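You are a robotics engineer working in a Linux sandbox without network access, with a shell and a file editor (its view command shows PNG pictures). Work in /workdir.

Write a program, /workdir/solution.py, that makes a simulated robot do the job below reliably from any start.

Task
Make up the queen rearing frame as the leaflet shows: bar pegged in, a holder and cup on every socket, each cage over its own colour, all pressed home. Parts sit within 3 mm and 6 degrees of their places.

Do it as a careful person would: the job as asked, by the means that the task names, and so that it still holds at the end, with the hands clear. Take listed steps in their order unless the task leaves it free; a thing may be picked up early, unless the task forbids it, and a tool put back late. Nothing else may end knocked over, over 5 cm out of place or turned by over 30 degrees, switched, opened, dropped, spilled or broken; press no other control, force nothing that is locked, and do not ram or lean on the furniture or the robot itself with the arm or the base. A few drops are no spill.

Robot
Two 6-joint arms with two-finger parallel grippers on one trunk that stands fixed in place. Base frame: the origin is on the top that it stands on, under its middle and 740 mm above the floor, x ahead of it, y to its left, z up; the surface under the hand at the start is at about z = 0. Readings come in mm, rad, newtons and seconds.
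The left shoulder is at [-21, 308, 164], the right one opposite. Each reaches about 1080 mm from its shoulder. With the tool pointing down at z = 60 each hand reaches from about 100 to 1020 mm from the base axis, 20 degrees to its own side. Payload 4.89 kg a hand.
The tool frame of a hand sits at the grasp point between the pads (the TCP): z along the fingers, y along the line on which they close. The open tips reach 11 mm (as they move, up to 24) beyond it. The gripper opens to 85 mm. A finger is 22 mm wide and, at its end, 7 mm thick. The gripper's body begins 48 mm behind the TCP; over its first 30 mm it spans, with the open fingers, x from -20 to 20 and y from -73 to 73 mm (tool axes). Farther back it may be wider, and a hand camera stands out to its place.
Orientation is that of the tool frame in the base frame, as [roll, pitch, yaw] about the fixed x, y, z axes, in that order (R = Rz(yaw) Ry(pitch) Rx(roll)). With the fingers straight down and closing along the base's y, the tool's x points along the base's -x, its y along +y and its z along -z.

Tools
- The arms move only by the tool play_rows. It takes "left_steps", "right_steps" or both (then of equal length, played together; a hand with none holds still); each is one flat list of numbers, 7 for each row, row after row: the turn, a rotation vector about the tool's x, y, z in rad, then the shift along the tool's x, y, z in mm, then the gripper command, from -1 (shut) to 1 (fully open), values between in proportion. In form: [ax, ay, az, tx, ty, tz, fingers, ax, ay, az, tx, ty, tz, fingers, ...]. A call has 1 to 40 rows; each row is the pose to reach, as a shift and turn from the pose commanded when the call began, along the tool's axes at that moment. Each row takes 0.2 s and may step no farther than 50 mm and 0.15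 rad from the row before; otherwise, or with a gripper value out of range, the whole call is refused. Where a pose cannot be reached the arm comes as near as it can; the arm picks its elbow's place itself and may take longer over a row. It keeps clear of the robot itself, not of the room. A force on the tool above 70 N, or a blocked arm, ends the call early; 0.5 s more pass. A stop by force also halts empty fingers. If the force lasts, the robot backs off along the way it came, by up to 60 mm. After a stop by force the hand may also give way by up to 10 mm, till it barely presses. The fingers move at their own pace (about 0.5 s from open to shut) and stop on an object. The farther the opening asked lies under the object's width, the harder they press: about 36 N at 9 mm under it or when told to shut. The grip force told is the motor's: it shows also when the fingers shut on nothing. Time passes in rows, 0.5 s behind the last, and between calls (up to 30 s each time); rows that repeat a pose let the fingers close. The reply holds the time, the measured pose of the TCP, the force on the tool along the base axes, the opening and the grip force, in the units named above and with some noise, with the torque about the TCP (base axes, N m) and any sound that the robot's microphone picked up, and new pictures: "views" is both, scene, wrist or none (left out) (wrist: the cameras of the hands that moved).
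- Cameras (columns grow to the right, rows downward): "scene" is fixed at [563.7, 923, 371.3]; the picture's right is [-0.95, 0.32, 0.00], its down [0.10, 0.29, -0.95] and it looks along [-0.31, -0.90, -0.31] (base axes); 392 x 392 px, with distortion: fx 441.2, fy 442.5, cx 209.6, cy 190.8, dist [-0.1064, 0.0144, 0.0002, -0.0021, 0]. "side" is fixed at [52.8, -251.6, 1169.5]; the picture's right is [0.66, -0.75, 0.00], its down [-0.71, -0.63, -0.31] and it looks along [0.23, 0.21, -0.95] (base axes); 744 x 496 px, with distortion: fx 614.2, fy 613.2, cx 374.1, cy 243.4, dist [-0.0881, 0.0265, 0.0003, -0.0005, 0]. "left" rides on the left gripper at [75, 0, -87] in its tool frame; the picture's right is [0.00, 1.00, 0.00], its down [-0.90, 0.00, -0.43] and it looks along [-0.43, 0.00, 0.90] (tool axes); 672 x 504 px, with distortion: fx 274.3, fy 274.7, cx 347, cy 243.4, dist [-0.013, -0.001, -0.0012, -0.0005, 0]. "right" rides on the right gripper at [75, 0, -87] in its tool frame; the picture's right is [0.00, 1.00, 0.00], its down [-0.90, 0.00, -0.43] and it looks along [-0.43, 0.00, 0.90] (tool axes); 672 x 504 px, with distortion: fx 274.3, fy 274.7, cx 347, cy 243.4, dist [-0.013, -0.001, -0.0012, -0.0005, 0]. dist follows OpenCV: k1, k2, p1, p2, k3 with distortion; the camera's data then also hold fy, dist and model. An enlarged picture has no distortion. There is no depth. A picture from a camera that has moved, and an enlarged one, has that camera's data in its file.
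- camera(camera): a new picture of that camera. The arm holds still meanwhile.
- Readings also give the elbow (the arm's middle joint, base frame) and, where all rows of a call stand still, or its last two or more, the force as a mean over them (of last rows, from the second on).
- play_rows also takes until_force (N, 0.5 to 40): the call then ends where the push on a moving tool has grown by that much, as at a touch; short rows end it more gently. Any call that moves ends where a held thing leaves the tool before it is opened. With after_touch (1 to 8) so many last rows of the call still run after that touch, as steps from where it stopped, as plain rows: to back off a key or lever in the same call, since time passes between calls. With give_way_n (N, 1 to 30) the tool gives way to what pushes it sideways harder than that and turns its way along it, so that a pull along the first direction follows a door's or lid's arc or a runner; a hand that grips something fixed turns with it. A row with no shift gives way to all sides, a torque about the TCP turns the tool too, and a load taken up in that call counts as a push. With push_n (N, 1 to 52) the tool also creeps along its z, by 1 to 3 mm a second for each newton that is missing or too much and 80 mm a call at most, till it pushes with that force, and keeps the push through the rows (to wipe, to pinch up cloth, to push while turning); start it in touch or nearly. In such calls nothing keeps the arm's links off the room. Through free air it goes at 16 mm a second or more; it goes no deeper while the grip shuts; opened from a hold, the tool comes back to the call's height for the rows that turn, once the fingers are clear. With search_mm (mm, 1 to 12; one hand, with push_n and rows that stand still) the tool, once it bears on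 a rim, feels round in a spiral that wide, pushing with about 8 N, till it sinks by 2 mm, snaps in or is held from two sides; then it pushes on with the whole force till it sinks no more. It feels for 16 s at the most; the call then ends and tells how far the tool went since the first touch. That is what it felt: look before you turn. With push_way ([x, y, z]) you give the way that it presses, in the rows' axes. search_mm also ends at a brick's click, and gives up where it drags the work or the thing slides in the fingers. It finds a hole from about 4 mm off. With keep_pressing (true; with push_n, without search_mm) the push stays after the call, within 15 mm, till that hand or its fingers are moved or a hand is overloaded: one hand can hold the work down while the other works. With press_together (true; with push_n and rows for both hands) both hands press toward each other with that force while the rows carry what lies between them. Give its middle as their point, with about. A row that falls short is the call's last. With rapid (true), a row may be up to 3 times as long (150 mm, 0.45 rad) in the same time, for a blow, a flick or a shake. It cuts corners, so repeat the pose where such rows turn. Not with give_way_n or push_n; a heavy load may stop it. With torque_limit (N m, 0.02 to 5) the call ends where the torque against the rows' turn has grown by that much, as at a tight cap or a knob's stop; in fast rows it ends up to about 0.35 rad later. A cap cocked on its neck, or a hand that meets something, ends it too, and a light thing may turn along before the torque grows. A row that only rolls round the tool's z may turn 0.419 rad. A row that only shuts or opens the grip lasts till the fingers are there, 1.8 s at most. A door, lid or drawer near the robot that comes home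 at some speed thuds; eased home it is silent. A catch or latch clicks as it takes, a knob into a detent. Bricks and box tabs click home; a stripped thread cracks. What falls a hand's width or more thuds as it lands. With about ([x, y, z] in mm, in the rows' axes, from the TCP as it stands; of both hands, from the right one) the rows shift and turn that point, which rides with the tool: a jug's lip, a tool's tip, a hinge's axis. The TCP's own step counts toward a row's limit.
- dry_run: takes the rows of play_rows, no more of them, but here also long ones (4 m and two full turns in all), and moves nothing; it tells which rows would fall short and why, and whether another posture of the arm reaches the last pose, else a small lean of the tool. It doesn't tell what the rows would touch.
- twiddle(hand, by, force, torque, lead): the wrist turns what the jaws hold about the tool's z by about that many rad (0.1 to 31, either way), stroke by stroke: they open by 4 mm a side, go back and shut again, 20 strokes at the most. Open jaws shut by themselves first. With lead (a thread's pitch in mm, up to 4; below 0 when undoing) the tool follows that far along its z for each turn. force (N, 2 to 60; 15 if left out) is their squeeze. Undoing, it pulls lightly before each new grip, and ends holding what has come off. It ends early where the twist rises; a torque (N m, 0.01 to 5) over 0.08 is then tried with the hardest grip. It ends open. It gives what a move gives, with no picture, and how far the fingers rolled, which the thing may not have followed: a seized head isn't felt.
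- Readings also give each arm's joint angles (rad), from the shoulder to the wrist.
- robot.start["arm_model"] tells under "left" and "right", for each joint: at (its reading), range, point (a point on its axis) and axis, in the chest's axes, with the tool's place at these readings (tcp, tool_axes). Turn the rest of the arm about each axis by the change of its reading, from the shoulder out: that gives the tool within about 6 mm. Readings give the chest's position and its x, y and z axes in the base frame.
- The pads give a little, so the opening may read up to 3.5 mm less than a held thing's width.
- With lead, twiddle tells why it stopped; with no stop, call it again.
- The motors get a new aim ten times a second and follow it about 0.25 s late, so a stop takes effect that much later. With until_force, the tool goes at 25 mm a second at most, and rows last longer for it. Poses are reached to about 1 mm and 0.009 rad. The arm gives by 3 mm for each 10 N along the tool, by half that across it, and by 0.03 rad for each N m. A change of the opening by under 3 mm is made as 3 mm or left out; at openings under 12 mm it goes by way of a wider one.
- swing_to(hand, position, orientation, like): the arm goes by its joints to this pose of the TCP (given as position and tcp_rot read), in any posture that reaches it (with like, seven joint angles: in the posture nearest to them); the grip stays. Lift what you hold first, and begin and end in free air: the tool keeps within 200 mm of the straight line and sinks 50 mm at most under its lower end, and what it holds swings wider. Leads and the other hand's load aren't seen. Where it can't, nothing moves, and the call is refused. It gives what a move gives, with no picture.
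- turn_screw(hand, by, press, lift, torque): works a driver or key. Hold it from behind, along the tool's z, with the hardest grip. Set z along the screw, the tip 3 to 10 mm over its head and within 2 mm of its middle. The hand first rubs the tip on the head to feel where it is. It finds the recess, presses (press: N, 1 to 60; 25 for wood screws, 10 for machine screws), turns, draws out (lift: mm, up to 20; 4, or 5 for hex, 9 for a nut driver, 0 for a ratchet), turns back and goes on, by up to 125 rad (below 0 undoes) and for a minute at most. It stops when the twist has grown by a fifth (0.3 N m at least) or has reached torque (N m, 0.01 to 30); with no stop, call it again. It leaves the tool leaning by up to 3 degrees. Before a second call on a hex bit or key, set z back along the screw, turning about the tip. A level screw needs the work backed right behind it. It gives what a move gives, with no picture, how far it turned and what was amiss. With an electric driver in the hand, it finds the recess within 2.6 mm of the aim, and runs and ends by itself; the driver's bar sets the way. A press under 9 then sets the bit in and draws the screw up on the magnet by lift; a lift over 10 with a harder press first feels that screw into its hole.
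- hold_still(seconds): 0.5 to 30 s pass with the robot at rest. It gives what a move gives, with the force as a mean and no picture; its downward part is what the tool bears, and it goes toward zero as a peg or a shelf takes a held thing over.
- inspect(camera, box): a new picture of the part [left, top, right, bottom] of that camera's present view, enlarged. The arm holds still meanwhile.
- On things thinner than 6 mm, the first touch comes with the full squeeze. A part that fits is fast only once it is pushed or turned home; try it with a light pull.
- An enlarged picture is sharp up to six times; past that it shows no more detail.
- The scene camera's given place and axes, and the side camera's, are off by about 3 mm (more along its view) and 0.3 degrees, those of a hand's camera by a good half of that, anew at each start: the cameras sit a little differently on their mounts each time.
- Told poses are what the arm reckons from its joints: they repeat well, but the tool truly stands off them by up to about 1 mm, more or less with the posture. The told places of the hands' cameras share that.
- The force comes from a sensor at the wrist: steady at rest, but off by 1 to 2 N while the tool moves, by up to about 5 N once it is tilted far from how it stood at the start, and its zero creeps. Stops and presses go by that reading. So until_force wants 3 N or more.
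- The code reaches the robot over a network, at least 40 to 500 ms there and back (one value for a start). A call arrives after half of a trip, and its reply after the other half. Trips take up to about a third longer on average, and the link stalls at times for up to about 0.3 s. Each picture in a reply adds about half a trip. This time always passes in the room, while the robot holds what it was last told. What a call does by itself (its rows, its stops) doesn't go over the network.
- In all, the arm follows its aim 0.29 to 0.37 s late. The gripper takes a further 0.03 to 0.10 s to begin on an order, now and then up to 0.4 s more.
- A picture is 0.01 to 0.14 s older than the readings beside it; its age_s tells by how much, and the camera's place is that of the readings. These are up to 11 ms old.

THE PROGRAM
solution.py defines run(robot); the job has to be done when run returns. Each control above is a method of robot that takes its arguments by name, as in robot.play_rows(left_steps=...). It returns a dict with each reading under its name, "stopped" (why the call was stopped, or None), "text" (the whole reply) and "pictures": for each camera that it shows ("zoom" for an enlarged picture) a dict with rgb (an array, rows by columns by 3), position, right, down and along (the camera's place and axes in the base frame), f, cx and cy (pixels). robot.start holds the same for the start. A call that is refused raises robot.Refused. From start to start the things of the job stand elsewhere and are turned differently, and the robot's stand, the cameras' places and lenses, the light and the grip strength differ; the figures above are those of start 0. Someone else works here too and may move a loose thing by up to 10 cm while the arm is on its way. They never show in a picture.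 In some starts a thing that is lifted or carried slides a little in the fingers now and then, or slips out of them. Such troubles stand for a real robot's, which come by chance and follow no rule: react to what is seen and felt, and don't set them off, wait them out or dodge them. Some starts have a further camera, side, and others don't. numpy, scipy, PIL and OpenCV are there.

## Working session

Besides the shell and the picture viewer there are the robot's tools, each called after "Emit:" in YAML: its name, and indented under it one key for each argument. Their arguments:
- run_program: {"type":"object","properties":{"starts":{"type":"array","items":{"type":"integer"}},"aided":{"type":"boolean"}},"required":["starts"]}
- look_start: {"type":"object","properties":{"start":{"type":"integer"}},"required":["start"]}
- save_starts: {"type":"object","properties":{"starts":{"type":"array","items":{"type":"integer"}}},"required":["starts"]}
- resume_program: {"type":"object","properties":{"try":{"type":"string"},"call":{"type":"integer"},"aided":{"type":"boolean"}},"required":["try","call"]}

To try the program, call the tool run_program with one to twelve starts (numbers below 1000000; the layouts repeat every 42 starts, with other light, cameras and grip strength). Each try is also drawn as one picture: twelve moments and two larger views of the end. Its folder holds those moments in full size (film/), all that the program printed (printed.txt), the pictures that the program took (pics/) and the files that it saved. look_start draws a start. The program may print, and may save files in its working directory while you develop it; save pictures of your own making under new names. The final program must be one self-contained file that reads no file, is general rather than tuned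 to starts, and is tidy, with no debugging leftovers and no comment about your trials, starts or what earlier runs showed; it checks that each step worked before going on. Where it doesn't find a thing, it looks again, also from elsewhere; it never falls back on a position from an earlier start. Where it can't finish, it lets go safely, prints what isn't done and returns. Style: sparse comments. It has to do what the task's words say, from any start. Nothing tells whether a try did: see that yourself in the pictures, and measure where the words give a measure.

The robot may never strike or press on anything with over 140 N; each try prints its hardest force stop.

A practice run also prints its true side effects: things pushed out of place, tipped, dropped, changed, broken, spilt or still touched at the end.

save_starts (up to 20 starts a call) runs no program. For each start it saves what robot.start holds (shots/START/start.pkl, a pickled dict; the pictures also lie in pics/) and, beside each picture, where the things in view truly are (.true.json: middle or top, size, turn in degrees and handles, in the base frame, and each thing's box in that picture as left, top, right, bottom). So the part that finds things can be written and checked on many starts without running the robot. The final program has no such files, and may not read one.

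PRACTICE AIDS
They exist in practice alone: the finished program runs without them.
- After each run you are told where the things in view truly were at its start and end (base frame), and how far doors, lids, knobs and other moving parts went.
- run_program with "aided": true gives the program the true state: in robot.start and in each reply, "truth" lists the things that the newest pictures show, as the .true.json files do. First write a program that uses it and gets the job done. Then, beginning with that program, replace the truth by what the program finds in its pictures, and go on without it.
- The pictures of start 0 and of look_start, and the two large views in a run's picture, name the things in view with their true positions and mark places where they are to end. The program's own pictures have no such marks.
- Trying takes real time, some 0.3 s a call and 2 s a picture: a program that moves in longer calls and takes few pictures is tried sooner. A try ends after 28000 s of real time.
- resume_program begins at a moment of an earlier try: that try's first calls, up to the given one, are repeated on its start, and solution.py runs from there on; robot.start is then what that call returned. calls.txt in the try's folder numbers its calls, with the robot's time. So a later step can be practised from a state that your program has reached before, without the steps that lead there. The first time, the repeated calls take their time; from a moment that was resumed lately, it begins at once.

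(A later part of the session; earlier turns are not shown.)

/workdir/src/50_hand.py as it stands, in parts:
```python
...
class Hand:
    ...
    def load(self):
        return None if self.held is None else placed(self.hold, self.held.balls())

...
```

```bash
cd /workdir && cat src/50_hand.py src/55_plan.py
```

```text
class Setback(Exception):
    """A step did not work; the job looks again and goes on from what it finds."""


class Hand:
    """One arm: its readings, its moves and its camera."""

    def __init__(self, robot, name, scene):
        self.robot, self.name, self.scene, self.other = robot, name, scene, None
        self.limb = Limb(robot.start["arm_model"][name], vec(*robot.start["chest position"]))
        self.side = self.limb.mirror[1, 1]
        self.read(robot.start)
        self.opening = self.width
        self.lens = robot.camera(camera=name)["pictures"][name]
        self.camera = inverse(self.T) @ View(self.lens).told
        self.mount = np.eye(4)
        self.held, self.hold = None, None
        self.foot = carry(self.limb.mirror, self.limb.shoulder)[:2]
        self.barred, self.trail = [], []
        self.home = self.limb.joints(pose((340, 640 * self.side, 330), DOWN))

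    def read(self, reply):
        get = lambda key: reply[f"{self.name}_{key}"]
        self.T = pose(get("position"), Rotation.from_euler("xyz", get("tcp_rot")).as_matrix())
        self.q = np.array(get("joint angles"))[JOINTS]
        self.width = get("width")
        self.force = vec(*reply.get(f"{self.name}_mean force", get("force")))
        return reply

    def rows(self, poses, opening):
        back = inverse(self.T)
        steps = [np.r_[rotvec(back @ T), (back @ T)[:3, 3], np.clip(opening / 42.5 - 1, -1, 1)] for T in poses]
        return {f"{self.name}_steps": [float(v) for v in np.concatenate(steps)]}

    def play(self, poses, opening=None, **options):
        """Goes through the poses. Tells why the robot stopped early, if it did."""
        self.opening = self.opening if opening is None else opening
        while poses:
            n = next((i for i, T in enumerate(poses) if i == 40 or apart(self.T, T)[1] > 2.9), len(poses))
            reply = self.read(self.robot.play_rows(**self.rows(poses[:n], self.opening), **options))
            self.other.read(reply)
            if reply["stopped"]:
                return reply["stopped"]
            if n < len(poses) and apart(self.T, poses[n - 1])[0] > 4:
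                return "it fell short"
            poses = poses[n:]
        return None

    def steps(self, goal, pace=40.0, start=None):
        start = self.T if start is None else start
        way, angle = apart(start, goal)
        n = int(max(way / pace, angle / 0.12)) + 1
        return [blend(start, goal, (i + 1) / n) for i in range(n)]

    def line(self, goal, pace=40.0, **options):
        return self.play(self.steps(goal, pace) + [goal], **options)

    def settle(self, goal):
        for _ in range(2):
            way, angle = apart(self.T, goal)
            if way > 0.35 or angle > 0.004:
                self.line(goal, 10)

    def rest(self, rows=3, opening=None):
        return self.play([self.T] * rows, opening)

    def posture(self, T):
        """The joint angles for a tool pose, or None if it is out of reach or like one that the arm has failed to reach."""
        q = self.limb.joints(T)
        return None if q is None or any(np.abs(q - bad).max() < 0.2 for bad in self.barred) else q

    def load(self):
        return None if self.held is None else placed(self.hold, self.held.balls())

    def arm_room(self, q, T, obstacles, other=None):
        """The room left round the arm and the body of the hand."""
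        upper, fore, wrist = self.limb.balls(q)
        hand = placed(T, BODY_BALLS)
        outer = np.vstack([wrist, hand, placed(T, grid((0,), (-45, 0, 45), (-50, -5), 30))])
        theirs = self.other.bulk(tuple(self.other.home if other is None else other))
        return min(obstacles.room(hand), obstacles.room(np.vstack([fore, wrist])) - 15, gap(outer, upper) - 22,
                   gap(hand, fore) - 15, gap(np.vstack([upper, fore, outer]), theirs) - 15)

    @functools.lru_cache(8)
    def bulk(self, q):
        T = self.limb.tool(q)
        return np.vstack(self.limb.balls(q) + [placed(T, BODY_BALLS), placed(T, grid((0,), (-45, 45), (-40, 0), 35))])

    def travel_room(self, q, obstacles):
        T = self.limb.tool(q)
        tips = placed(T, finger_balls(self.opening)[::3])
        tips = tips if self.held is None else np.vstack([tips, placed(T, self.load())])
        return min(self.arm_room(q, T, obstacles, self.other.q) + 8, obstacles.room(tips), tips[:, 2].min() - 25)

    def postures(self, a, b):
        n = 1 + int(np.abs(b - a).max() / 0.03)
        return np.linspace(a, b, n + 1)

    def route(self, goal):
        """Postures that lead to the posture goal, clear of everything."""
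        obstacles = self.scene.obstacles(without=[self.held])
        ends = [self.q, goal]
        tools = [self.limb.tool(q) for q in ends]
        stops = [shifted(T, rise * Z) for T in tools for rise in (50, 120, 220)]
        stops += [pose((x, y * self.side, 330), turn(yaw * Z) @ DOWN)
                  for x, y in ((450, 0), (450, 300), (400, 550)) for yaw in (-2.2, 0, 2.2)]
        nodes = ends + [q for q in map(self.limb.joints, stops) if q is not None]
        spare = [self.travel_room(q, obstacles) for q in ends]

        def free(a, b):
            for q in self.postures(a, b)[2::3]:
                need = min([18] + [s - 2 + 25 * np.abs(q - e).max() for s, e in zip(spare, ends)])
                if self.travel_room(q, obstacles) < need:
                    return False
            return True

        queue, reached = [(0.0, [0])], set()
        while queue:
            queue.sort()
            cost, path = queue.pop(0)
            if path[-1] in reached or len(path) > 1 and not free(nodes[path[-2]], nodes[path[-1]]):
                continue
            if path[-1] == 1:
                return [nodes[i] for i in path]
            reached.add(path[-1])
            queue += [(cost + 0.1 + norm((q - nodes[path[-1]]) * (2, 2, 1.5, 1, 1, 0.7)), path + [i])
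                      for i, q in enumerate(nodes) if i not in reached]
        raise Setback(f"no free way for the {self.name} arm")

    def travel(self, goal, opening=None):
        """Takes the tool to a pose in free air, by a planned way."""
        q = self.limb.joints(goal)
        if q is None:
            raise Setback(f"out of the {self.name} arm's reach")
        route = self.route(q)
        fine = [self.limb.tool(p) for a, b in zip(route, route[1:]) for p in self.postures(a, b)]
        poses = [self.T]
        for T, after in zip(fine, fine[1:]):
            way, angle = apart(poses[-1], after)
            if way > 45 or angle > 0.135:
                poses.append(T)
        stopped = self.play(poses[1:] + self.steps(goal, start=poses[-1]) + [goal], opening)
        way, angle = apart(self.T, goal)
        if stopped or way > 5 or angle > 0.03:
            raise Setback(f"the {self.name} arm did not arrive: {stopped or 'it fell short'}")

    def park(self):
        if np.abs(self.q - self.home).max() > 0.05:
            self.travel(self.limb.tool(self.home))

    def view(self, point=None, span=0.0, box=None):
        """A picture that shows span mm round the point, or the given part of the camera's field, or all of it."""
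        height, width = self.lens["rgb"].shape[:2]
        if point is not None:
            local = carry(inverse(self.T @ self.camera), point)
            half = min(max(width / 12, span / 2 * self.lens["f"] / local[2]), width / 2) * vec(1, height / width)
            middle = vec(self.lens["cx"], self.lens["cy"]) + self.lens["f"] * local[:2] / local[2]
            middle = np.clip(middle, half, (width, height) - half)
            box = np.r_[middle - half, middle + half].clip(0, (width, height) * 2)
        if box is None:
            picture = self.robot.camera(camera=self.name)["pictures"][self.name]
        else:
            picture = self.robot.inspect(camera=self.name, box=[float(v) for v in box])["pictures"]["zoom"]
        robot = np.vstack(self.limb.balls(self.q)[:2] + [self.other.bulk(tuple(self.other.q)), rod((0, 0, 20), (-100, 0, 500), 48)])
        return View(picture, self.T, self.mount, [(hand_shape(self.width), self.T)], robot)

    def viewpoint(self, point, azimuth, slant, distance, lean):
        """The tool pose from which the camera sees the point slant off the vertical, with the tool leaning by lean."""
        R = turn(azimuth * Z) @ turn(-lean * Y) @ DOWN
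        return pose(point - distance * (np.sin(slant) * heading(azimuth) - np.cos(slant) * Z) - R @ self.camera[:3, 3], R)



    def visit(self, point, slant, azimuth=None, distance=185.0):
        """Goes to where the camera has a clear sight of the point, as near to the wished slant and azimuth as may be."""
        obstacles, sight = self.scene.obstacles(without=[self.held]), self.scene.fixed()
        options = []
        for a, less, lean, more in itertools.product(np.arange(-np.pi, np.pi, np.pi / 8), (0, 0.25), (-0.2, -0.6, 0.15), (0, 45)):
            off = max(slant - less, 0.0) if slant else less
            T = self.viewpoint(point, a, off, distance + more, off + lean)
            q = self.limb.joints(T)
            if q is not None:
                wish = 0 if azimuth is None else 6 * abs(wrap(a - azimuth))
                options.append((norm((q - self.q) * (1, 1, 1, 1, 1, 0.6)) + wish + 10 * less + 2 * abs(lean + 0.2) + more / 25, T, q))
        for _, T, q in sorted(options, key=lambda option: option[0]):
            eye = (T @ self.camera)[:3, 3]
            round_it = point + 12 * np.array([X, -X, Y, -Y, Z])
            if self.travel_room(q, obstacles) > 20 and not any(
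                    shape.hides(carry(inverse(P), round_it), carry(inverse(P), eye)).any()
                    for shape, P in sight if not shape.hides(carry(inverse(P), round_it), carry(inverse(P), point + 200 * Z)).any()):
                return self.travel(T)
        raise Setback(f"the {self.name} camera finds no place to look from")
# Where the pads may take each kind: the stretch along its axis, the best point and length of contact, and its width.
GRIPS = {"bar": (-70, 70, 0, 20, 20.0), "peg": (41, 59, 52, 12, 14.0), "holder": (6.8, 19.8, 14, 9, 16.0),
         "cup": (7, 17, 12.5, 7, 11.6), "cage": (0, 66, 48, 18, 23.5)}
PITCHES = np.radians([0, 15, 30, 38, 45, 52, 60, 75, 90, 105, 120, 135, 150, 165, 180])
ALL_ROUND = np.linspace(-np.pi, np.pi, 24, endpoint=False)
FLIP = pose(axes=turn(np.pi * Z))
LEEWAY = 3.5  # how far each finger opens to let go


class Grasp:
    """A tool pose at a part, the part's width there and how far the fingers open beforehand."""

    def __init__(self, T, width, opening, cost, short=0.0):
        self.T, self.width, self.opening, self.cost, self.short = T, width, opening, cost, short

    @property
    def up(self):
        return unit(Z - self.T[:3, 1] * self.T[2, 1])


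def spins(kind):
    return {"bar": [0], "peg": ALL_ROUND[::6]}.get(kind, ALL_ROUND)


def grip_axes(part, for_moving):
    """Poses whose z is a line that the pads can take, with the fingers closing along y: (pose, grip, cost)."""
    T, grip = part.T, GRIPS[part.kind]
    if part.kind == "bar":
        return [(T @ pose((0, 0, 6), axes_along(X, -Y)), grip, 0)]
    if part.kind == "peg":
        grips = [(grip, 0)] + [((8, 38, 30, 14, 6.0), 3)] * for_moving
        return [(T @ pose(axes=turn(spin * Z)), grip, cost) for spin in spins("peg") for grip, cost in grips]
    A = pose(T[:3, 3], axes_along(T[:3, 2], np.cross(T[:3, 2], Z)))
    if abs(T[2, 2]) > 0.8:
        return [(A @ pose(axes=turn(spin * Z)), grip, 0) for spin in ALL_ROUND]
    ways = [(A @ pose(axes=turn(roll * Z)), grip, 6 * abs(roll)) for roll in (0, -0.17, 0.17, -0.35, 0.35)]
    if for_moving:
        reach = RADIUS[part.kind] * 0.45
        ways.append((A @ pose((0, 0, LENGTH[part.kind] / 2), axes_along(-Y, Z)), (-reach, reach, 0, 2 * reach, LENGTH[part.kind]), 1.5))
    return ways


@functools.lru_cache(None)
def tip_places(grip, pitch):
    """Places of the fingertips at which the pads hold the line well, and the cost of each."""
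    low, high, best, enough, _ = grip
    ahead, across = vec(-np.sin(pitch), 0, -np.cos(pitch)), vec(np.cos(pitch), 0, -np.sin(pitch))
    along = np.arange(max(low - 8, best - 50), min(high + 12, best + 50), max(1.5, (high - low) / 16))
    tips = np.array([(x, 0, z) for x in np.arange(-10, 9, 1.0) for z in along])
    line = np.arange(low + 0.25, high, 0.5)
    offsets = line[:, None] * Z - tips[:, None]
    depth, aside = -offsets @ ahead, np.abs(offsets @ across)
    held = (depth > 0.7) & (depth < 28) & (aside < 10.3)
    count = held.sum(1).clip(1)
    contact, middle, aside = count / 2, (held * line).sum(1) / count, (held * aside).sum(1) / count
    cost = 10 * (1 - contact / enough).clip(0) + 3 * np.abs(middle - best) / (high - low) * (1 + 3 * (low < -50)) + 0.05 * aside
    cost += 0.5 * (5 - (held * depth).max(1)).clip(0) + 0.05 * ((held * depth).max(1) - 14).clip(0)
    keep = contact >= 0.55 * enough
    return tips[keep], cost[keep]


def tightness(room):
    return np.where(room < 0.7, np.inf, 2.5 * (2.2 - room).clip(0))


def finger_sweep(width, opening):
    return np.vstack([finger_balls(opening), finger_balls(width)[finger_balls(width)[:, 2] > tip_reach(width) - 8]])


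class Planner:
    """Finds ways to take a part and to bring it to its seat, or else to a free place on the table."""

    def __init__(self, scene, part):
        self.scene, self.part, self.obstacles = scene, part, scene.obstacles(without=[part])

    def finger_cost(self, T, width, opening, shifts):
        balls = placed(T, finger_sweep(width, opening))
        tips = balls[finger_sweep(width, opening)[:, 2] > tip_reach(width) - 8][::3]
        cost = tightness(self.obstacles.rooms(tips, shifts, 2.5))
        free = np.isfinite(cost)
        if free.any():
            cost[free] = tightness(self.obstacles.rooms(balls, shifts[free], 2.5))
        return cost

    def seat_cost(self, seat, hold, width, shifts):
        """What the fingers' room at the seat costs for each shift of the hold, and how far short of home they must stop."""
        home, out = self.scene.frame @ seat.T, self.scene.frame[:3, :3] @ seat.out
        costs, shorts = [], []
        for spin, short in itertools.product(ALL_ROUND[::6] if seat.kind != "bar" else [0], (0, 2.0) if seat.kind in ("holder", "cup") else [0]):
            P = shifted(home @ pose(axes=turn(spin * Z)), short * out)
            if (P @ hold)[2, 2] < -0.3:
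                costs.append(self.finger_cost(P @ hold, width, width + 2 * LEEWAY, shifts @ P[:3, :3].T) + short)
                shorts.append(short)
        return (np.min(costs, 0), np.take(shorts, np.argmin(costs, 0))) if costs else (np.full(len(shifts), np.inf),) * 2

    def grasps(self, seat=None):
        """The grasps for which the fingers have room, best first. With a seat, they must have room there too."""
        found, back, at_seat = [], inverse(self.part.T), {}
        for (A, grip, extra), pitch in itertools.product(grip_axes(self.part, seat is None), PITCHES):
            width = grip[-1]
            T = A @ pose(axes=axes_along((-np.sin(pitch), 0, -np.cos(pitch)) * np.ones(3), Y)) @ pose(-tip_reach(width) * Z)
            tips, costs = tip_places(grip, pitch)
            tilt, shifts, shorts = between(T[:3, 2], -Z), tips @ A[:3, :3].T, np.zeros(len(tips))
            if tilt > 1.1 or not len(tips):
                continue
            if seat:
                if pitch not in at_seat:
                    at_seat[pitch] = self.seat_cost(seat, back @ T, width, shifts @ back[:3, :3].T)
                costs, shorts = costs + at_seat[pitch][0], at_seat[pitch][1]
            usable = np.flatnonzero(np.isfinite(costs))
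            for margin, toll in ((4.5, 0), (3.0, 0.8), (1.8, 2.5)) if len(usable) else ():
                total = costs[usable] + self.finger_cost(T, width, width + 2 * margin, shifts[usable])
                i = usable[total.argmin()]
                if np.isfinite(total.min()):
                    cost = total.min() + toll + extra + 1.2 * tilt ** 2
                    found += [Grasp(shifted(T, shifts[i]) @ side, width, width + 2 * margin, cost, shorts[i]) for side in (np.eye(4), FLIP)]
                    if total.min() < costs.min() + 0.8:
                        break
        return sorted(found, key=lambda grasp: grasp.cost)

    def arm_cost(self, hand, poses):
        """What it costs a hand to reach these poses, one after the other."""
        qs = [hand.posture(T) for T in poses]
        if any(q is None for q in qs) or np.ptp(qs, axis=0).max() > 1.5:
            return np.inf
        room = min(hand.arm_room(q, T, self.obstacles) for q, T in zip(qs, poses))
        return np.inf if room < 2 else 0.25 * max(12 - room, 0) + 0.5 * max(abs(qs[0][5]) - 2.4, 0) + 2 * max(abs(qs[0][4] - np.pi / 2) - 0.7, 0)

    def pick_cost(self, hand, grasp):
        return self.arm_cost(hand, [grasp.T, shifted(grasp.T, 75 * grasp.up)]) + norm(grasp.T[:2, 3] - hand.foot) / 600

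    def placing(self, hand, hold, width, goal, out=Z, depth=0.0, turns=None):
        """The best tool pose that brings the held part to a goal, spun about its axis as need be, and its cost."""
        best = np.inf, None
        for spin in spins(self.part.kind) if turns is None else turns:
            T = goal @ pose(axes=turn(spin * Z)) @ inverse(hold)
            if T[2, 2] < -0.3:
                entry = shifted(T, (depth + 5) * out)
                cost = 1.2 * between(T[:3, 2], -Z) ** 2 + self.arm_cost(hand, [T, entry, shifted(entry, 45 * Z)])
                if cost < best[0]:
                    cost += self.finger_cost(T, width, width + 2 * LEEWAY, np.outer((0, depth / 2, depth), out)).max()
                    cost += 2 * self.scene.assembly().hides(carry(inverse(self.scene.frame), [goal[:3, 3] + (depth + 1) * out]),
                                                            carry(inverse(self.scene.frame) @ entry, hand.camera[:3, 3]))[0]
                    cost += 0.1 * norm(hand.posture(T) - hand.home)
                    best = min(best, (cost, T), key=lambda option: option[0])
        return best

    def seating(self, hand, hold, width, seat, short):
        out = self.scene.frame[:3, :3] @ seat.out
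        return self.placing(hand, hold, width, shifted(self.scene.frame @ seat.T, short * out), out, seat.depth - short)

    def direct(self, hands, seat):
        """The cheapest way to bring the part to its seat in one grasp: (cost, hand, grasp)."""
        best, known = (np.inf, None, None), {}
        for grasp in self.grasps(seat):
            if grasp.cost + 1 > best[0]:
                break
            for hand in hands:
                cost = grasp.cost + self.pick_cost(hand, grasp)
                if cost < best[0]:
                    hold = inverse(grasp.T) @ self.part.T
                    key = (hand, *np.round(hold[:3, 2:], 1).flat)
                    if key not in known:
                        known[key] = self.seating(hand, hold, grasp.width, seat, grasp.short)[0]
                    best = min(best, (cost + known[key], hand, grasp), key=lambda option: option[0])
        return best
```

```bash
cd /workdir && cat dev/ecommon.py dev/e7.py dev/e9.py dev/lib.py dev/rec.py; cat tmp/t6.py
```

```text
import pickle,time
np.set_printoptions(precision=2,suppress=True,linewidth=180)
class Scene0:
    def obstacles(s,without=()):
        I=np.eye(4)
        return Obstacles([block(I,(-2000,-2000,-100),(2000,2000,0)),block(I,(-120,-45,0),(80,45,90)),block(I,(400,-115,0),(450,165,85)),block(I,(600,-160,0),(760,220,200))])
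def dump(v,name,**k):
    pickle.dump(dict(rgb=v.rgb,f=v.f,centre=v.centre,told=v.told,tool=v.tool,**k),open(name+'.pkl','wb')); return v
def truth(robot,H,names):
    r=robot.camera(camera='side')
    t=r.get('truth',[])
    t=t['things'] if isinstance(t,dict) and 'things' in t else t
    print('  truth',[(x['name'],x['centre'],x['yaw'],x['tilt']) for x in t if x['name'] in names and abs(x['centre'][1]-26)<170])
def setup(robot):
    sc=Scene0(); L,R=Hand(robot,'left',sc),Hand(robot,'right',sc); L.other,R.other=R,L
    return L,R
def say(H,*a): print(*a,'p',H.T[:3,3],'f',H.force,'w',H.width)
def play(H,poses,opening=None,**o):
    H.opening=H.opening if opening is None else opening
    r=H.read(H.robot.play_rows(**H.rows(poses,H.opening),**o))
    extra={k:v for k,v in r.items() if not k.startswith(('left_','right_','chest')) and k not in('text','pictures','truth','clock') and 'joints allow' not in k and v}
    if extra: print('   >>',extra)
    return r
def resume(robot):
    if 'arm_model' not in robot.start:
        s=pickle.load(open('/workdir/shots/0/start.pkl','rb'))
        for k,v in s.items():
            if k in('arm_model','pictures') or k not in robot.start: robot.start[k]=v
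        now=dict(robot.start); robot.start.update({k:v for k,v in s.items() if k.endswith(('position','tcp_rot'))})
        L,R=setup(robot); r=robot.hold_still(seconds=0.5); L.read(r); R.read(r); L.opening,R.opening=L.width,R.width
        return L,R
    return setup(robot)
def nudge(H,d,n=4,hold=2,opening=None,**o):
    return play(H,[shifted(H.T,d*(i+1)/n) for i in range(n)]+[shifted(H.T,d)]*hold,opening,**o)
def lying(kind,c,views,half):
    best=[]
    for az in np.arange(0,6.28,0.2):
        a=heading(az); T=pose(c-half*a,axes_along(a,Z))
        T,q=fit_edges(SHAPES[kind],T,views,slack_of(np.eye(3)*(2,2,0.3),[0.1*Z]),2.0,pivot=vec(0,0,half)); best.append((q,az,T))
    best.sort(key=lambda b:-b[0]); print(kind,[(round(q,2),round(bearing(T[:3,2]),2)) for q,_,T in best[:5]]); return best[0][2]
def truths(robot,names,near,r=150):
    t=robot.camera(camera='side').get('truth',[]); t=t['things'] if isinstance(t,dict) else t
    print('  truth',[(x['name'][-5:],*x['centre'],x['yaw'],x['tilt']) for x in t if x['name'] in names and norm(np.subtract(x['centre'],near))<r])
def side_grasp(P,c,theta,width,lift,high=1):
    a=P[:3,2]; z=-np.cos(theta)*Z-np.sin(theta)*a; x=high*(np.sin(theta)*Z-np.cos(theta)*a); R=np.column_stack([x,np.cross(z,x),z])
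    corner=carry(P,(0,0,c)); corner[2]=lift
    return pose(corner+11*high*x-tip_reach(width)*z,R)
def best_place(H,seat,hold,prefer):
    ob=H.scene.obstacles(); out=[]
    for az in np.arange(0,6.28,0.13):
        G=seat@pose(axes=turn(az*Z))@inverse(hold); q=H.limb.joints(G); q2=H.limb.joints(shifted(G,60*Z))
        if q is None or q2 is None or H.arm_room(q,G,ob)<5: continue
        out.append((between(-G[:3,2]*(1,1,0),prefer) if abs(G[2,2])<0.99 else abs(q[5]),az,G))
    out.sort(key=lambda o:o[0]); return out[0][2]
def two_views(H,c,span):
    vs=[]
    for sl in(0,0.7):
        for az in sorted(np.arange(-3.1,3.1,0.3),key=abs):
            V=H.viewpoint(c,az,sl,190,sl-0.2); q=H.limb.joints(V)
            if q is not None and H.arm_room(q,V,H.scene.obstacles())>15: break
        H.travel(V); vs.append(H.view(c,span))
    return vs
def take(H,G,opening,close):
    back=-G[:3,2]
    H.travel(shifted(G,60*back),opening=opening); H.line(shifted(G,10*back)); H.settle(shifted(G,10*back)); play(H,H.steps(G,2),until_force=6); say(H,'down')
    play(H,[H.T]*2,close); say(H,'grip')
def push_log(H,robot,name,kind,goal,hold,start,n,limit):
    H.travel(shifted(goal,(start+40)*Z)); H.line(shifted(goal,start*Z)); H.settle(shifted(goal,start*Z)); say(H,'hover'); print(goal[:3,3])
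    dump(H.view(carry(H.T@hold,(0,0,5)),70),kind+'_hover',w=H.width,T=H.T@hold)
    for k in range(n):
        r=nudge(H,-2*Z,2,3); print('  cmd',start-2*k-2,'d',(H.T[:3,3]-goal[:3,3]),'f',H.force,'w',H.width)
        if H.force[2]>limit: break
    truths(robot,[name,'rearing frame'],(426,26,70),110)
    dump(H.view(carry(H.T@hold,(0,0,5)),70),kind+'_in',w=H.width,T=H.T@hold)
    nudge(H,Z*min(H.force[2]*0.2,8),2); say(H,'eased')
    play(H,[H.T]*2,H.width+8); H.line(shifted(H.T,-50*H.T[:3,2])); truths(robot,[name,'rearing frame'],(426,26,70),110)
def run(robot):
    sc=Scene(); L,R=Hand(robot,'left',sc),Hand(robot,'right',sc); L.other,R.other=R,L
    R.park(); vs=[]
    for H in (L,R):
        for x,y,lean in [(470,60,0),(330,90,-0.45),(400,310,-0.45),(470,310,0),(470,560,0),(400,560,-0.45)]:
            H.travel(pose((x,y*H.side,310),turn(-lean*Y)@DOWN))
            vs+=[H.view(),H.view(box=(147,0,547,300))]
        H.park()
    sc.find_bench(vs[::2]); ov=Overview(sc,vs); sc.frame,qf=ov.find_frame(); B,qb=ov.find_bar(); sc.parts=[Part('bar',B)]; sc.patches=ov.patches()
    info=[]
    for H in (L,R):
        F=sc.frame; along=bearing(F[:3,0]); 
        if F[1,0]*H.side<0: F=F@pose(axes=turn(np.pi*Z)); along+=np.pi
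        near,far=carry(F,(HOLE_X,0,60)),carry(F,(-HOLE_X,0,60))
        for p,sl,az in [(far,0,along+1.57),(far,0.6,along+np.pi),(near,0.6,along+0.5),(near,0,along-1.57),(near,0.6,along-1.2),(near,0.6,along+np.pi)]:
            try: H.visit(p,sl,az)
            except Setback as e: print(e); continue
            v=H.view(p,120); info.append(('cal',H.name,v.number))
        todo=[p for p in sc.patches if (p.middle[1]-sc.bench[1,3])*H.side>0]
        while todo:
            p=min(todo,key=lambda p:norm(p.middle-H.T[:3,3])); todo.remove(p); ns=[]
            for sl in (0,0.6):
                try: H.visit(p.middle,sl)
                except Setback as e: print(e,p.tint,p.middle); continue
                ns.append(H.view(p.middle,140).number)
            info.append((p.tint,p.middle,ns))
        H.park()
    pickle.dump(dict(info=info,bench=sc.bench,frame=sc.frame,bar=B,patches=[(p.tint,p.points) for p in sc.patches]),open('info.pkl','wb'))
def look_part(H,sc,part):
    v=H.view(part.middle,LENGTH[part.kind]+35)
    T,q=fit_edges(part.shape,part.T,[v],slack_of([2*X,2*Y,0.3*Z],[0.08*Z,0.01*X,0.01*Y]),1.5)
    print('   look',carry(T,(0,0,10))-carry(part.T,(0,0,10)),round(q,2)); return T
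def pick(H,sc,part,g):
    rel=inverse(part.T)@g.T
    H.other.park(); H.travel(shifted(g.T,60*g.up),g.opening)
    for h in (14,):
        part.T=look_part(H,sc,part); H.line(shifted(part.T@rel,h*g.up))
    part.T=look_part(H,sc,part); G=part.T@rel
    play(H,H.steps(G,2)+[G],until_force=5); print('   at',H.T[:3,3]-G[:3,3],H.force)
    play(H,[H.T]*2,g.width-SQ[part.kind]); r=play(H,[H.T]*3); print('   width',H.width,r[H.name+'_grip_force'],H.force)
    hold=inverse(H.T)@part.T; H.held,H.hold=part,hold
    inhand(H); H.line(shifted(H.T,70*g.up)); inhand(H)
def inhand(H,v=None):
    p=H.held; T=H.T@H.hold; v=v or H.view(carry(T,(0,0,LENGTH[p.kind]/2)),LENGTH[p.kind]+25); R=H.T[:3,:3]
    T2,q=fit_edges(p.shape,T,[v],slack_of([1.5*R[:,0],1*R[:,1],1.5*R[:,2]],[0.05*R[:,1],0.01*R[:,0],0.01*R[:,2]]),1.5); h=inverse(H.T)@T2
    print('   inhand',carry(h,(0,0,10))-carry(H.hold,(0,0,10)),np.degrees(swing(H.hold[:3,2],h[:3,2])),round(q,2),H.width)
SQ={'holder':12,'cup':2.5,'cage':3}
def run(robot):
    I=pickle.load(open('/workdir/runs/021_start0/info2.pkl','rb')); keep=pickle.load(open('/workdir/tmp/keep.pkl','rb'))
    sc=Scene(); sc.bench=I['bench']; sc.frame=I['frame']; L,R=Hand(robot,'left',sc),Hand(robot,'right',sc); L.other,R.other=R,L
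    L.mount,R.mount=I['mount']['left'],I['mount']['right']
    sc.parts=[Part(k,T,tint if k=='cage' else None) for r,ns,k,tint,T,q in keep if r.endswith('start0') and q>0.3]
    s=sc.seats[0]; s.part=Part('bar',np.eye(4)); s.part.seat=s; sc.parts.append(s.part); sc.move_frame(sc.frame)
    vs=[]
    for sl in(0,0.7): L.visit(carry(sc.frame,(0,0,70)),sl); vs.append(L.view(carry(sc.frame,(0,0,70)),200))
    F,q=best_of(fit_edges(sc.assembly(False),sc.frame@pose(by),vs,slack_of([3*X,3*Y,1*Z],[0.03*Z]),3.0) for by in(0*X,3*X,-3*X,3*Y,-3*Y)); print('frame',F[:3,3],q); sc.move_frame(F)
    for kind,where,k in(('holder',(298,412,16),5),('cup',(339,-168,16),10),('cage',(501,-166,19),15)):
        part=min(sc.loose(),key=lambda p:norm(p.middle-where)); seat=sc.seats[k]; pl=Planner(sc,part); cost,H,g=pl.direct((L,R),seat)
        print(kind,H.name,cost,g.short); pick(H,sc,part,g)
        _,G=pl.seating(H,H.hold,g.width,seat,g.short); rel=inverse(sc.frame@seat.T)@shifted(G,-g.short*Z)
        top=seat.depth+4
        H.travel(shifted(sc.frame@seat.T@rel,(top+45)*Z)); H.line(shifted(sc.frame@seat.T@rel,top*Z))
        v=H.view(carry(sc.frame@seat.T,(0,0,top+5)),90); inhand(H,v); v.blinds.append((part.shape,H.T@H.hold))
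        F,q=fit_edges(sc.assembly(False),sc.frame,[v],slack_of([1*X,1*Y,0.5*Z],[0.005*Z]),1.5); print('   seat',F[:3,3]-sc.frame[:3,3],q); sc.move_frame(F)
        G=sc.frame@seat.T@rel; H.line(shifted(G,top*Z),5); H.settle(shifted(G,top*Z)); H.rest(); f0=H.force.copy(); z=top
        while z>-9:
            step=1.5 if z<9 or z>seat.depth-4 else 4; nudge(H,-step*Z,2,3); z-=step
            print('   cmd %.1f'%z,H.T[:3,3]-G[:3,3],H.force-f0,H.width)
            if (H.force-f0)[2]>22: break
        inhand(H); nudge(H,Z*max(0,H.force[2]-f0[2])*0.2,2); print('   eased',H.T[:3,3]-G[:3,3],H.force-f0)
        play(H,[H.T]*2,g.width+7); H.line(shifted(H.T,50*Z)); H.held=None; seat.part=part; part.seat=seat; sc.move_frame(sc.frame)
        def check():
            c=carry(part.T,(0,0,8)); H.visit(c,1.0,bearing(sc.frame[:3,1])); v=H.view(c,60 if kind!='cage' else 130)
            T,q=best_of(fit_edges(part.shape,shifted(part.T,d*Z),[v],slack_of([.5*X,.5*Y,3*Z],[0.03*X,0.03*Y]),1.5) for d in(0,2,4)); print('   stands',T[:3,3]-part.T[:3,3],T[:3,2],q)
        check()
        tip=carry(part.T,(0,0,LENGTH[kind])); P=pose(tip+tip_reach(0)*Z,turn((bearing(sc.frame[:3,1]))*Z)@DOWN)
        if H.posture(P) is None or abs(H.posture(P)[5])>2: P=P@FLIP
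        H.travel(shifted(P,40*Z),0); H.line(shifted(P,7*Z)); H.rest(); f0=H.force.copy(); z=7
        while z>-20:
            nudge(H,-1.5*Z,2,3); z-=1.5; print('   press %.1f'%z,H.T[:3,3]-P[:3,3],H.force-f0)
            if (H.force-f0)[2]>42: break
        H.line(shifted(P,40*Z)); H.opening=60; check()
        print([(t['name'],t['centre']) for t in robot.camera(camera='side').get('truth',[]) if norm(np.subtract(t['centre'],(426,26,80)))<70])
import glob,pickle,json,os,sys
for _f in sorted(glob.glob('/workdir/src/*.py')): exec(compile(open(_f).read(),_f,'exec'))
np.set_printoptions(precision=2,suppress=True,linewidth=180)
def overlay(view,items,gam=0.75,up=1):
    im=((view.rgb[:,:,::-1]/255.)**gam*255).astype('u1').copy()
    if up!=1: im=cv2.resize(im,None,fx=up,fy=up,interpolation=cv2.INTER_CUBIC)
    for sh,T in items:
        _,px,n,_=view.edges(sh,T)
        if not len(px): continue
        off,st=view.nearest_edges(px,n,2.0)
        for p,o,s in zip(px,off,st):
            p=(p+0.5)*up-0.5
            cv2.circle(im,(int(p[0]*8),int(p[1]*8)),8,(0,255,0) if s>0.3 and abs(o)<1.5 else (255,0,255),-1,cv2.LINE_AA,3)
    return im
def tile(ims,cols,out,w=None):
    if w: ims=[cv2.resize(i,(w,int(i.shape[0]*w/i.shape[1])),interpolation=cv2.INTER_AREA) for i in ims]
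    h=max(i.shape[0] for i in ims); w=max(i.shape[1] for i in ims)
    ims=[np.pad(i,((0,h-i.shape[0]),(0,w-i.shape[1]),(0,0))) for i in ims]
    while len(ims)%cols: ims.append(ims[0]*0)
    cv2.imwrite(out,np.vstack([np.hstack(ims[i:i+cols]) for i in range(0,len(ims),cols)]))
def label(im,t,y=16):
    cv2.putText(im,str(t),(4,y),0,0.55,(0,0,0),3); cv2.putText(im,str(t),(4,y),0,0.55,(0,255,255),1); return im
NOMINAL=pose((74.5,0,-88.5),axes_along(vec(-0.4305,0,0.9026),vec(-0.9,0,-0.43)))
def pview(f):
    p=pickle.load(open(f,'rb')); v=View(p); v.tool=v.told@inverse(NOMINAL); return v
def lview(f):
    d=pickle.load(open(f,'rb'))
    t=d['told']; v=View(dict(rgb=d['rgb'],f=d['f'],cx=d['centre'][0],cy=d['centre'][1],position=t[:3,3],along=t[:3,2],down=t[:3,1]),d['tool'],d.get('mount',np.eye(4)),[(hand_shape(d.get('w',85)),d['tool'])])
    v.meta=d; return v
def jview(f):
    d=json.load(open(f[:-4]+'.json')); d['rgb']=cv2.imread(f)[:,:,::-1].copy(); v=View(d); v.tool=v.told@inverse(NOMINAL); return v
def load_views(run,which=None,by=None):
    log=pickle.load(open(f'{run}/views.pkl','rb')); files=sorted(glob.glob(f'{run}/pics/*.json'),key=lambda f:int(os.path.basename(f).split('_')[0]))
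    js=[json.load(open(f)) for f in files]; out=[]; k=0
    for i,m in enumerate(log):
        j=k
        while j<len(js) and not (norm(np.subtract(js[j]['position'],m['told'][:3,3]))<0.06 and abs(js[j]['f']-m['f'])<0.06 and abs(js[j]['cx']-m['centre'][0])<0.06): j+=1
        if j==len(js): out.append(None); continue
        k=j+1
        if (which is not None and i not in which) or (by and m['by'] not in by): out.append(None); continue
        d=dict(js[j]); d['rgb']=cv2.imread(files[j][:-5]+'.png')[:,:,::-1].copy()
        v=View(d,m['tool'],m['mount'],[(hand_shape(m['w']),m['tool'])]); v.robot=np.vstack(LIMB[m['hand']].balls(m['q'][m['hand']])[:2]+LIMB[OTHER[m['hand']]].balls(m['q'][OTHER[m['hand']]])+[rod((0,0,20),(-100,0,500),48)]); v.meta=m; v.number=i; v.file=files[j]; out.append(v)
    return [v for v in out if v is not None]
def truth_of(start):
    th={}
    for f in glob.glob(f'/workdir/shots/{start%42 if start>43 else start}/pics/*.true.json'):
        for t in json.load(open(f))['things']: th[(t['name'],tuple(t['centre']))]=t
    return list(th.values())

START=pickle.load(open('/workdir/shots/0/start.pkl','rb'))
LIMB={n:Limb(START['arm_model'][n],vec(*START['chest position'])) for n in('left','right')}; OTHER={'left':'right','right':'left'}
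def chart_image(ov):
    ov.chart=Chart(*ov.corners,1.5); a,b=0,1e-9
    for v in ov.views:
        w=ov.chart.weight(v,ov.scene.ground(v),ov.z)[...,None]; a=a+w*ov.chart.warp(v,v.rgb,ov.z); b=b+w
    return (a/b).astype('u1')[:,:,::-1].copy()
def draw_on(chart,im,hulls,col):
    for h in hulls: cv2.polylines(im,[cv2.convexHull((((h[:,:2]-chart.low)/chart.cell)[:,::-1]*8).astype('i4'))],True,col,1,cv2.LINE_AA,3)
class FakeRobot:
    start=START
    def camera(self,camera): return {'pictures':START['pictures']}
def fake_hands(sc):
    L,R=Hand(FakeRobot(),'left',sc),Hand(FakeRobot(),'right',sc); L.other,R.other=R,L
    for H in(L,R): H.q=H.home; H.T=H.limb.tool(H.home)
    return L,R
def seat_all(sc,n):
    for s in sc.seats[:n]:
        s.part=Part(s.kind,np.eye(4),s.colour); s.part.seat=s; sc.parts.append(s.part)
    sc.move_frame(sc.frame)
import pickle,time
np.set_printoptions(precision=2,suppress=True,linewidth=180)
_view=Hand.view; _log=[]
def _rec(self,*a,**k):
    v=_view(self,*a,**k)
    import sys
    _log.append(dict(told=v.told,f=v.f,centre=v.centre,tool=v.tool,mount=self.mount,w=self.width,hand=self.name,q={self.name:self.q,self.other.name:self.other.q},by=sys._getframe(1).f_code.co_name))
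    pickle.dump(_log,open('views.pkl','wb')); v.number=len(_log)-1; return v
Hand.view=_rec
import sys,time; sys.path.insert(0,'dev')
from lib import *
for run in sys.argv[1:]:
    I=pickle.load(open(run+'/info.pkl','rb')); tr={x['name']:x for x in truth_of(int(run.split('start')[1]))}; f=tr['rearing frame']; I['mount']={}
    for hand in ('left','right'):
        vs=load_views(run,[i[2] for i in I['info'] if i[0]=='cal' and i[1]==hand])
        if not vs: continue
        t=time.time(); F=I['frame']
        fits=[calibrate(FRAME,F,vs,pose(by)) for by in (0*X,3*X,-3*X,3*Y,-3*Y)]; (F,m),q=best_of(fits)
        for v in vs: v.remount(m)
        both=[F,F@pose(axes=turn(np.pi*Z))]; sh=[edge_share(SLOT_EDGES,T,vs) for T in both]; F=both[np.argmax(sh)]
        print(run[-8:],hand,len(vs),np.round([f[1] for f in fits],2),'slots',np.round(sh,2),'F',F[:3,3]-(*f['centre'][:2],0),'m',m[:3,3],np.degrees(rotvec(m)),round(time.time()-t,1))
        I['mount'][hand]=m; I['frame']=F
    pickle.dump(I,open(run+'/info2.pkl','wb'))
```

View /workdir/start0/pics/000_side.png

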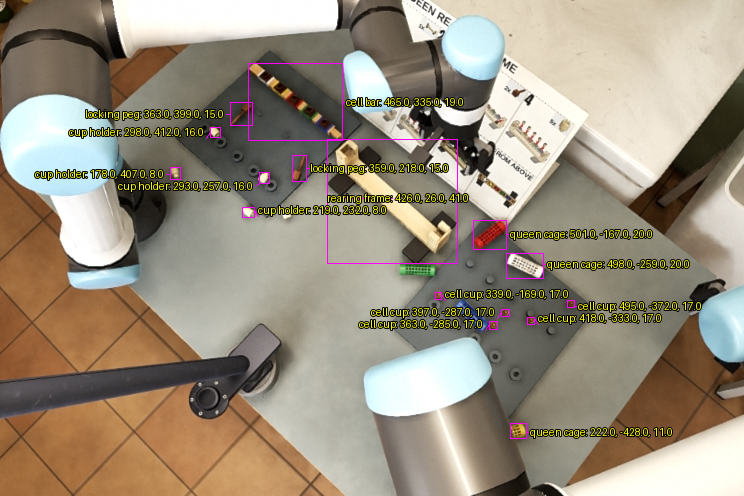

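```bash
cd /workdir && cat tmp/t8.py tmp/t10.py; ls runs/022_start0; python3 -c "
import json
t=json.load(open('shots/0/pics/000_side.true.json'))
print(t.keys())
for x in t['things']: print(x)
" | cut -c1-260; ls tmp | head -80
```

```text
import sys,time; sys.path.insert(0,'dev')
from lib import *
ims=[]; KN={'peg':'locking peg','holder':'cup holder','cup':'cell cup','cage':'queen cage'}; keep=[]
for run in sys.argv[1:]:
    I=pickle.load(open(run+'/info2.pkl','rb')); tr=truth_of(int(run.split('start')[1])); sc=Scene(); sc.bench=I['bench']; sc.frame=I['frame']; sc.parts=[Part('bar',I['bar'])]
    for tint,mid,ns in [i for i in I['info'] if i[0]!='cal' and i[2]]:
        vs=load_views(run,ns)
        for v in vs: v.remount(I['mount'][v.meta['hand']])
        t=time.time(); cu=Closeup(sc,vs,mid)
        if not cu.views: continue
        fits={k:cu.make_out(k,tint,mid,15) for k in TINTS[tint][0]}
        k=max(fits,key=lambda k:fits[k][1]*np.sqrt(max(fits[k][3],0))*(fits[k][2]>0.4)); T,q,c,a=fits[k]
        if T is None: print(run[-7:],tint,mid,'none'); continue
        P=Part(k,T); near=[x for x in tr if x['name']==KN[k] and norm(P.middle-x['centre'])<12]
        print(run[-7:],tint[:3],k,len(vs),'q %.2f c %.2f a %d'%(q,c,a),'tilt %d'%np.degrees(between(T[:3,2],Z)),(P.middle-near[0]['centre']).round(1) if near else P.middle.round(),near[0]['tilt'] if near else '',[(j,round(float(f[1]),2),round(float(f[2]),2)) for j,f in fits.items() if j!=k],'%.1fs'%(time.time()-t))
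        keep.append((run,ns,k,tint,T,q))
        for v in vs:
            im=overlay(v,[(P.shape,T)]); x,y=v.project(P.middle)[0].astype(int); h=int((LENGTH[k]*0.6+8)*v.f/185); im=np.pad(im,((h,h),(h,h),(0,0)))[y:y+2*h,x:x+2*h]; ims.append(label(cv2.resize(im,(160,160),interpolation=cv2.INTER_AREA),'%.2f'%q))
tile(ims,10,'tmp/a.png'); pickle.dump(keep,open('tmp/keep.pkl','wb'))
import sys,time; sys.path.insert(0,'dev')
from lib import *
keep=pickle.load(open('tmp/keep.pkl','rb'))
for run in sys.argv[1:]:
    I=pickle.load(open(run+'/info2.pkl','rb')); sc=Scene(); sc.bench=I['bench']; sc.frame=I['frame']; hands=fake_hands(sc)
    sc.parts=[Part('bar',I['bar'])]+[Part(k,T,tint if k=='cage' else None) for r,ns,k,tint,T,q in keep if r==run and q>0.3]
    for seat in sc.seats:
        c=[p for p in sc.loose() if p.kind==seat.kind and p.colour==seat.colour]
        if not c: c=[Part(seat.kind,pose((0,0,-500)))]; sc.parts+=c
        else:
            p=c[0]; t=time.time(); cost,H,g=Planner(sc,p).direct(hands,seat)
            if g: h=inverse(g.T)@p.T; print(run[-7:],p,p.middle.round(),'%.1f %.1f'%(cost,g.cost),H.name[0],'open',g.opening-g.width,'short',g.short,'tilt %d phi %d'%(np.degrees(between(g.T[:3,2],-Z)),np.degrees(between(-g.T[:3,2],p.T[:3,2]))),'cam',g.T[2,0].round(1),'mid',(carry(inverse(g.T),p.middle)-24*Z).round(1),'%.1fs'%(time.time()-t))
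            else: print(run[-7:],p,p.middle.round(),p.T[:3,2].round(1),'NONE','%.1fs'%(time.time()-t))
        seat.part=c[0]; c[0].seat=seat; sc.move_frame(sc.frame)
calls.txt
film
film.png
pics
printed.txt
solution.py
views.pkl
dict_keys(['time_s', 'things'])
{'name': 'rearing frame', 'centre': [426.0, 26.0, 41.0], 'size': [274.0, 120.0, 82.0], 'yaw': -93.0, 'tilt': 0, 'foot_top_z': [0.0, 82.0], 'box': [327, 139, 457, 263]}
{'name': 'cell bar', 'centre': [465.0, 335.0, 19.0], 'size': [264.0, 20.0, 22.0], 'yaw': -90.0, 'tilt': 0, 'foot_top_z': [8.0, 30.0], 'box': [248, 63, 342, 140]}
{'name': 'locking peg', 'centre': [359.0, 218.0, 15.0], 'size': [14.0, 59.0, 14.0], 'yaw': -66.0, 'tilt': 0, 'foot_top_z': [8.0, 22.0], 'box': [292, 155, 306, 181]}
{'name': 'locking peg', 'centre': [363.0, 399.0, 15.0], 'size': [14.0, 59.0, 14.0], 'yaw': 93.0, 'tilt': 0, 'foot_top_z': [8.0, 22.0], 'box': [230, 102, 252, 125]}
{'name': 'cell cup', 'centre': [363.0, -285.0, 17.0], 'size': [12.0, 12.0, 17.0], 'yaw': 75.0, 'tilt': 0, 'foot_top_z': [8.0, 25.0], 'box': [489, 321, 497, 329]}
{'name': 'cell cup', 'centre': [495.0, -372.0, 17.0], 'size': [12.0, 12.0, 17.0], 'yaw': -14.0, 'tilt': 0, 'foot_top_z': [8.0, 25.0], 'box': [567, 300, 574, 307]}
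{'name': 'cell cup', 'centre': [418.0, -333.0, 17.0], 'size': [12.0, 12.0, 17.0], 'yaw': 64.0, 'tilt': 0, 'foot_top_z': [8.0, 25.0], 'box': [527, 317, 534, 324]}
{'name': 'cell cup', 'centre': [397.0, -287.0, 17.0], 'size': [12.0, 12.0, 17.0], 'yaw': 36.0, 'tilt': 0, 'foot_top_z': [8.0, 25.0], 'box': [501, 309, 509, 316]}
{'name': 'cell cup', 'centre': [339.0, -169.0, 17.0], 'size': [12.0, 12.0, 17.0], 'yaw': -104.0, 'tilt': 0, 'foot_top_z': [8.0, 25.0], 'box': [435, 292, 441, 299]}
{'name': 'cup holder', 'centre': [298.0, 412.0, 16.0], 'size': [16.0, 16.0, 21.0], 'yaw': 66.0, 'tilt': 90, 'foot_top_z': [8.0, 24.0], 'box': [210, 127, 220, 137]}
{'name': 'queen cage', 'centre': [498.0, -259.0, 20.0], 'size': [24.0, 24.0, 68.0], 'yaw': -166.0, 'tilt': 90, 'foot_top_z': [6.0, 33.0], 'box': [506, 253, 543, 278]}
{'name': 'cup holder', 'centre': [178.0, 407.0, 8.0], 'size': [16.0, 16.0, 21.0], 'yaw': -113.0, 'tilt': 90, 'foot_top_z': [0.0, 16.0], 'box': [170, 167, 180, 179]}
{'name': 'queen cage', 'centre': [222.0, -428.0, 11.0], 'size': [24.0, 24.0, 68.0], 'yaw': -124.0, 'tilt': 90, 'foot_top_z': [-5.0, 28.0], 'box': [510, 423, 526, 438]}
{'name': 'cup holder', 'centre': [293.0, 257.0, 16.0], 'size': [16.0, 16.0, 21.0], 'yaw': 12.0, 'tilt': 90, 'foot_top_z': [8.0, 24.0], 'box': [259, 172, 269, 183]}
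{'name': 'queen cage', 'centre': [501.0, -167.0, 20.0], 'size': [24.0, 24.0, 68.0], 'yaw': -99.0, 'tilt': 89, 'foot_top_z': [4.0, 35.0], 'box': [473, 220, 506, 249]}
{'name': 'cup holder', 'centre': [219.0, 232.0, 8.0], 'size': [16.0, 16.0, 21.0], 'yaw': -172.0, 'tilt': 89, 'foot_top_z': [-2.0, 17.0], 'box': [242, 207, 254, 217]}
a.png
b.png
bench.pkl
keep.pkl
m1.png
m2.png
m2.py
m3.png
m3.py
mont.py
mos.py
o.txt
r1.py
t1.py
t10.py
t2.py
t3.py
t4.py
t5.py
t6.py
t7.py
t8.py
t9.py
tab.py
```

```bash
cd /workdir
head -5 runs/022_start0/calls.txt | cut -c1-200; grep -n -i "snap\|heard\|click" runs/*/calls.txt runs/*/printed.txt | head; wc -l runs/022_start0/calls.txt; cat dev/e4.py | head -30; cat runs/013_start0/printed.txt | tail -32 | cut -c1-200
```

```text
1 2.3 s play_rows
2 6.3 s play_rows
3 6.5 s inspect
4 8.4 s play_rows
5 9.7 s play_rows
runs/022_start0/printed.txt:18:   >> {'heard': 'snap'}
runs/022_start0/printed.txt:136:   >> {'heard': 'snap'}
277 runs/022_start0/calls.txt
def run(robot):
    L,R=setup(robot)
    L.mount=pose((-0.09,0.02,1.73),turn(np.radians([-0.16,0.02,-0.12])))
    F=pose((426.3,26.0,0),turn((0,0,np.radians(-92.6))))
    a=heading(np.radians(-66-90)); P=pose(vec(359,218,15)-29.5*a,axes_along(a,Z))
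    L.travel(L.viewpoint(vec(359,218,15),0,0,190,-0.2)); v=L.view(vec(359,218,15),90)
    P,q=fit_edges(SHAPES['peg'],P,[v],slack_of(np.eye(3)*(2,2,0.3),[0.05*Z])); print('peg',P[:3,3],P[:3,2],q)
    G=pose(carry(P,(0,0,54))+(tip_reach(14)-5.5)*Z,axes_along(-Z,np.cross(-Z,P[:3,2])))
    L.travel(shifted(G,60*Z),opening=26); L.line(shifted(G,10*Z)); L.settle(shifted(G,10*Z)); play(L,L.steps(G,2),until_force=6); say(L,'down')
    play(L,[L.T]*2,0); say(L,'grip'); hold=inverse(L.T)@P
    dump(L.view(carry(L.T@hold,(0,0,40)),70),'peg0',w=L.width,T=L.T@hold)
    L.line(shifted(L.T,100*Z))
    dump(L.view(carry(L.T@hold,(0,0,40)),70),'peg1',w=L.width,T=L.T@hold)
    seat=F@pose((-HOLE_X,41-FRAME_HALF,66.2),axes_along(-Y,Z)); goal=seat@inverse(hold); out=seat[:3,2]
    L.travel(shifted(goal,48*out+50*Z)); L.line(shifted(goal,44*out)); L.settle(shifted(goal,44*out)); say(L,'hover'); print(goal[:3,3])
    dump(L.view(carry(L.T@hold,(0,0,10)),60),'peg2',w=L.width,T=L.T@hold)
    for k in range(14):
        nudge(L,-3*out,3); say(L,'in',41-3*k)
        if k%3==2: truths(robot,['rearing frame','locking peg'],(426,100,50))
        if L.force@out>3 and k>3: break
    truths(robot,['rearing frame','locking peg'],(426,100,50))
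    play(L,[L.T]*2,26); L.line(shifted(L.T,80*Z)); truths(robot,['rearing frame','locking peg'],(426,100,50))
    c=carry(F,(-HOLE_X,-9,66))
    L.travel(L.viewpoint(c,bearing(F[:3,0]),0,170,-0.3),opening=80); dump(L.view(c,110),'peg3',w=L.width)
in 0 p [399.6 149.9  83.9] f [-0.12  0.23 -0.4 ] w 14.0
  truth [('frame', 426.0, 26.0, 41.0, -93.0, 0), ('g peg', 424.0, 149.0, 66.0, -93.0, 0)]
in 1 p [399.6 149.9  83.9] f [-0.04  0.24 -0.35] w 14.0
  truth [('frame', 426.0, 26.0, 41.0, -93.0, 0), ('g peg', 424.0, 149.0, 66.0, -93.0, 0)]
in 2 p [400.4 150.1  83.9] f [-2.74 -1.03 -0.16] w 14.0
  truth [('frame', 426.0, 26.0, 41.0, -93.0, 0), ('g peg', 425.0, 149.0, 66.0, -93.0, 0)]
in 3 p [402.  150.   83.9] f [-3.38  0.23  0.06] w 14.0
  truth [('frame', 427.0, 26.0, 41.0, -93.0, 0), ('g peg', 426.0, 149.0, 66.0, -93.0, 0)]
in 4 p [402.3 149.9  83.8] f [-3.25  1.34 -0.01] w 14.0
  truth [('frame', 427.0, 26.0, 41.0, -93.0, 0), ('g peg', 427.0, 149.0, 66.0, -93.0, 0)]
in 5 p [403.4 149.6  83.9] f [-3.53  1.33  0.73] w 14.0
  truth [('frame', 428.0, 26.0, 41.0, -93.0, 0), ('g peg', 428.0, 148.0, 66.0, -93.0, 0)]
bar [427.57  26.37  49.3 ] [ -0.    -0.   -93.41] 0.526511424470463
Traceback (most recent call last):
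  File "solution.py", line 797, in run
    c=vec(219,232,8); vs=two_views(L,c,60); P=lying('holder',c,vs,10.5); print(P[:3,3],P[:3,2])
                         ~~~~~~~~~^^^^^^^^
  File "solution.py", line 771, in two_views
    H.travel(H.viewpoint(c,az,sl,190,sl-0.2)); vs.append(H.view(c,span))
    ~~~~~~~~^^^^^^^^^^^^^^^^^^^^^^^^^^^^^^^^^
  File "solution.py", line 676, in travel
    raise Setback(f"out of the {self.name} arm's reach")
<run_path>.Setback: out of the left arm's reach
```

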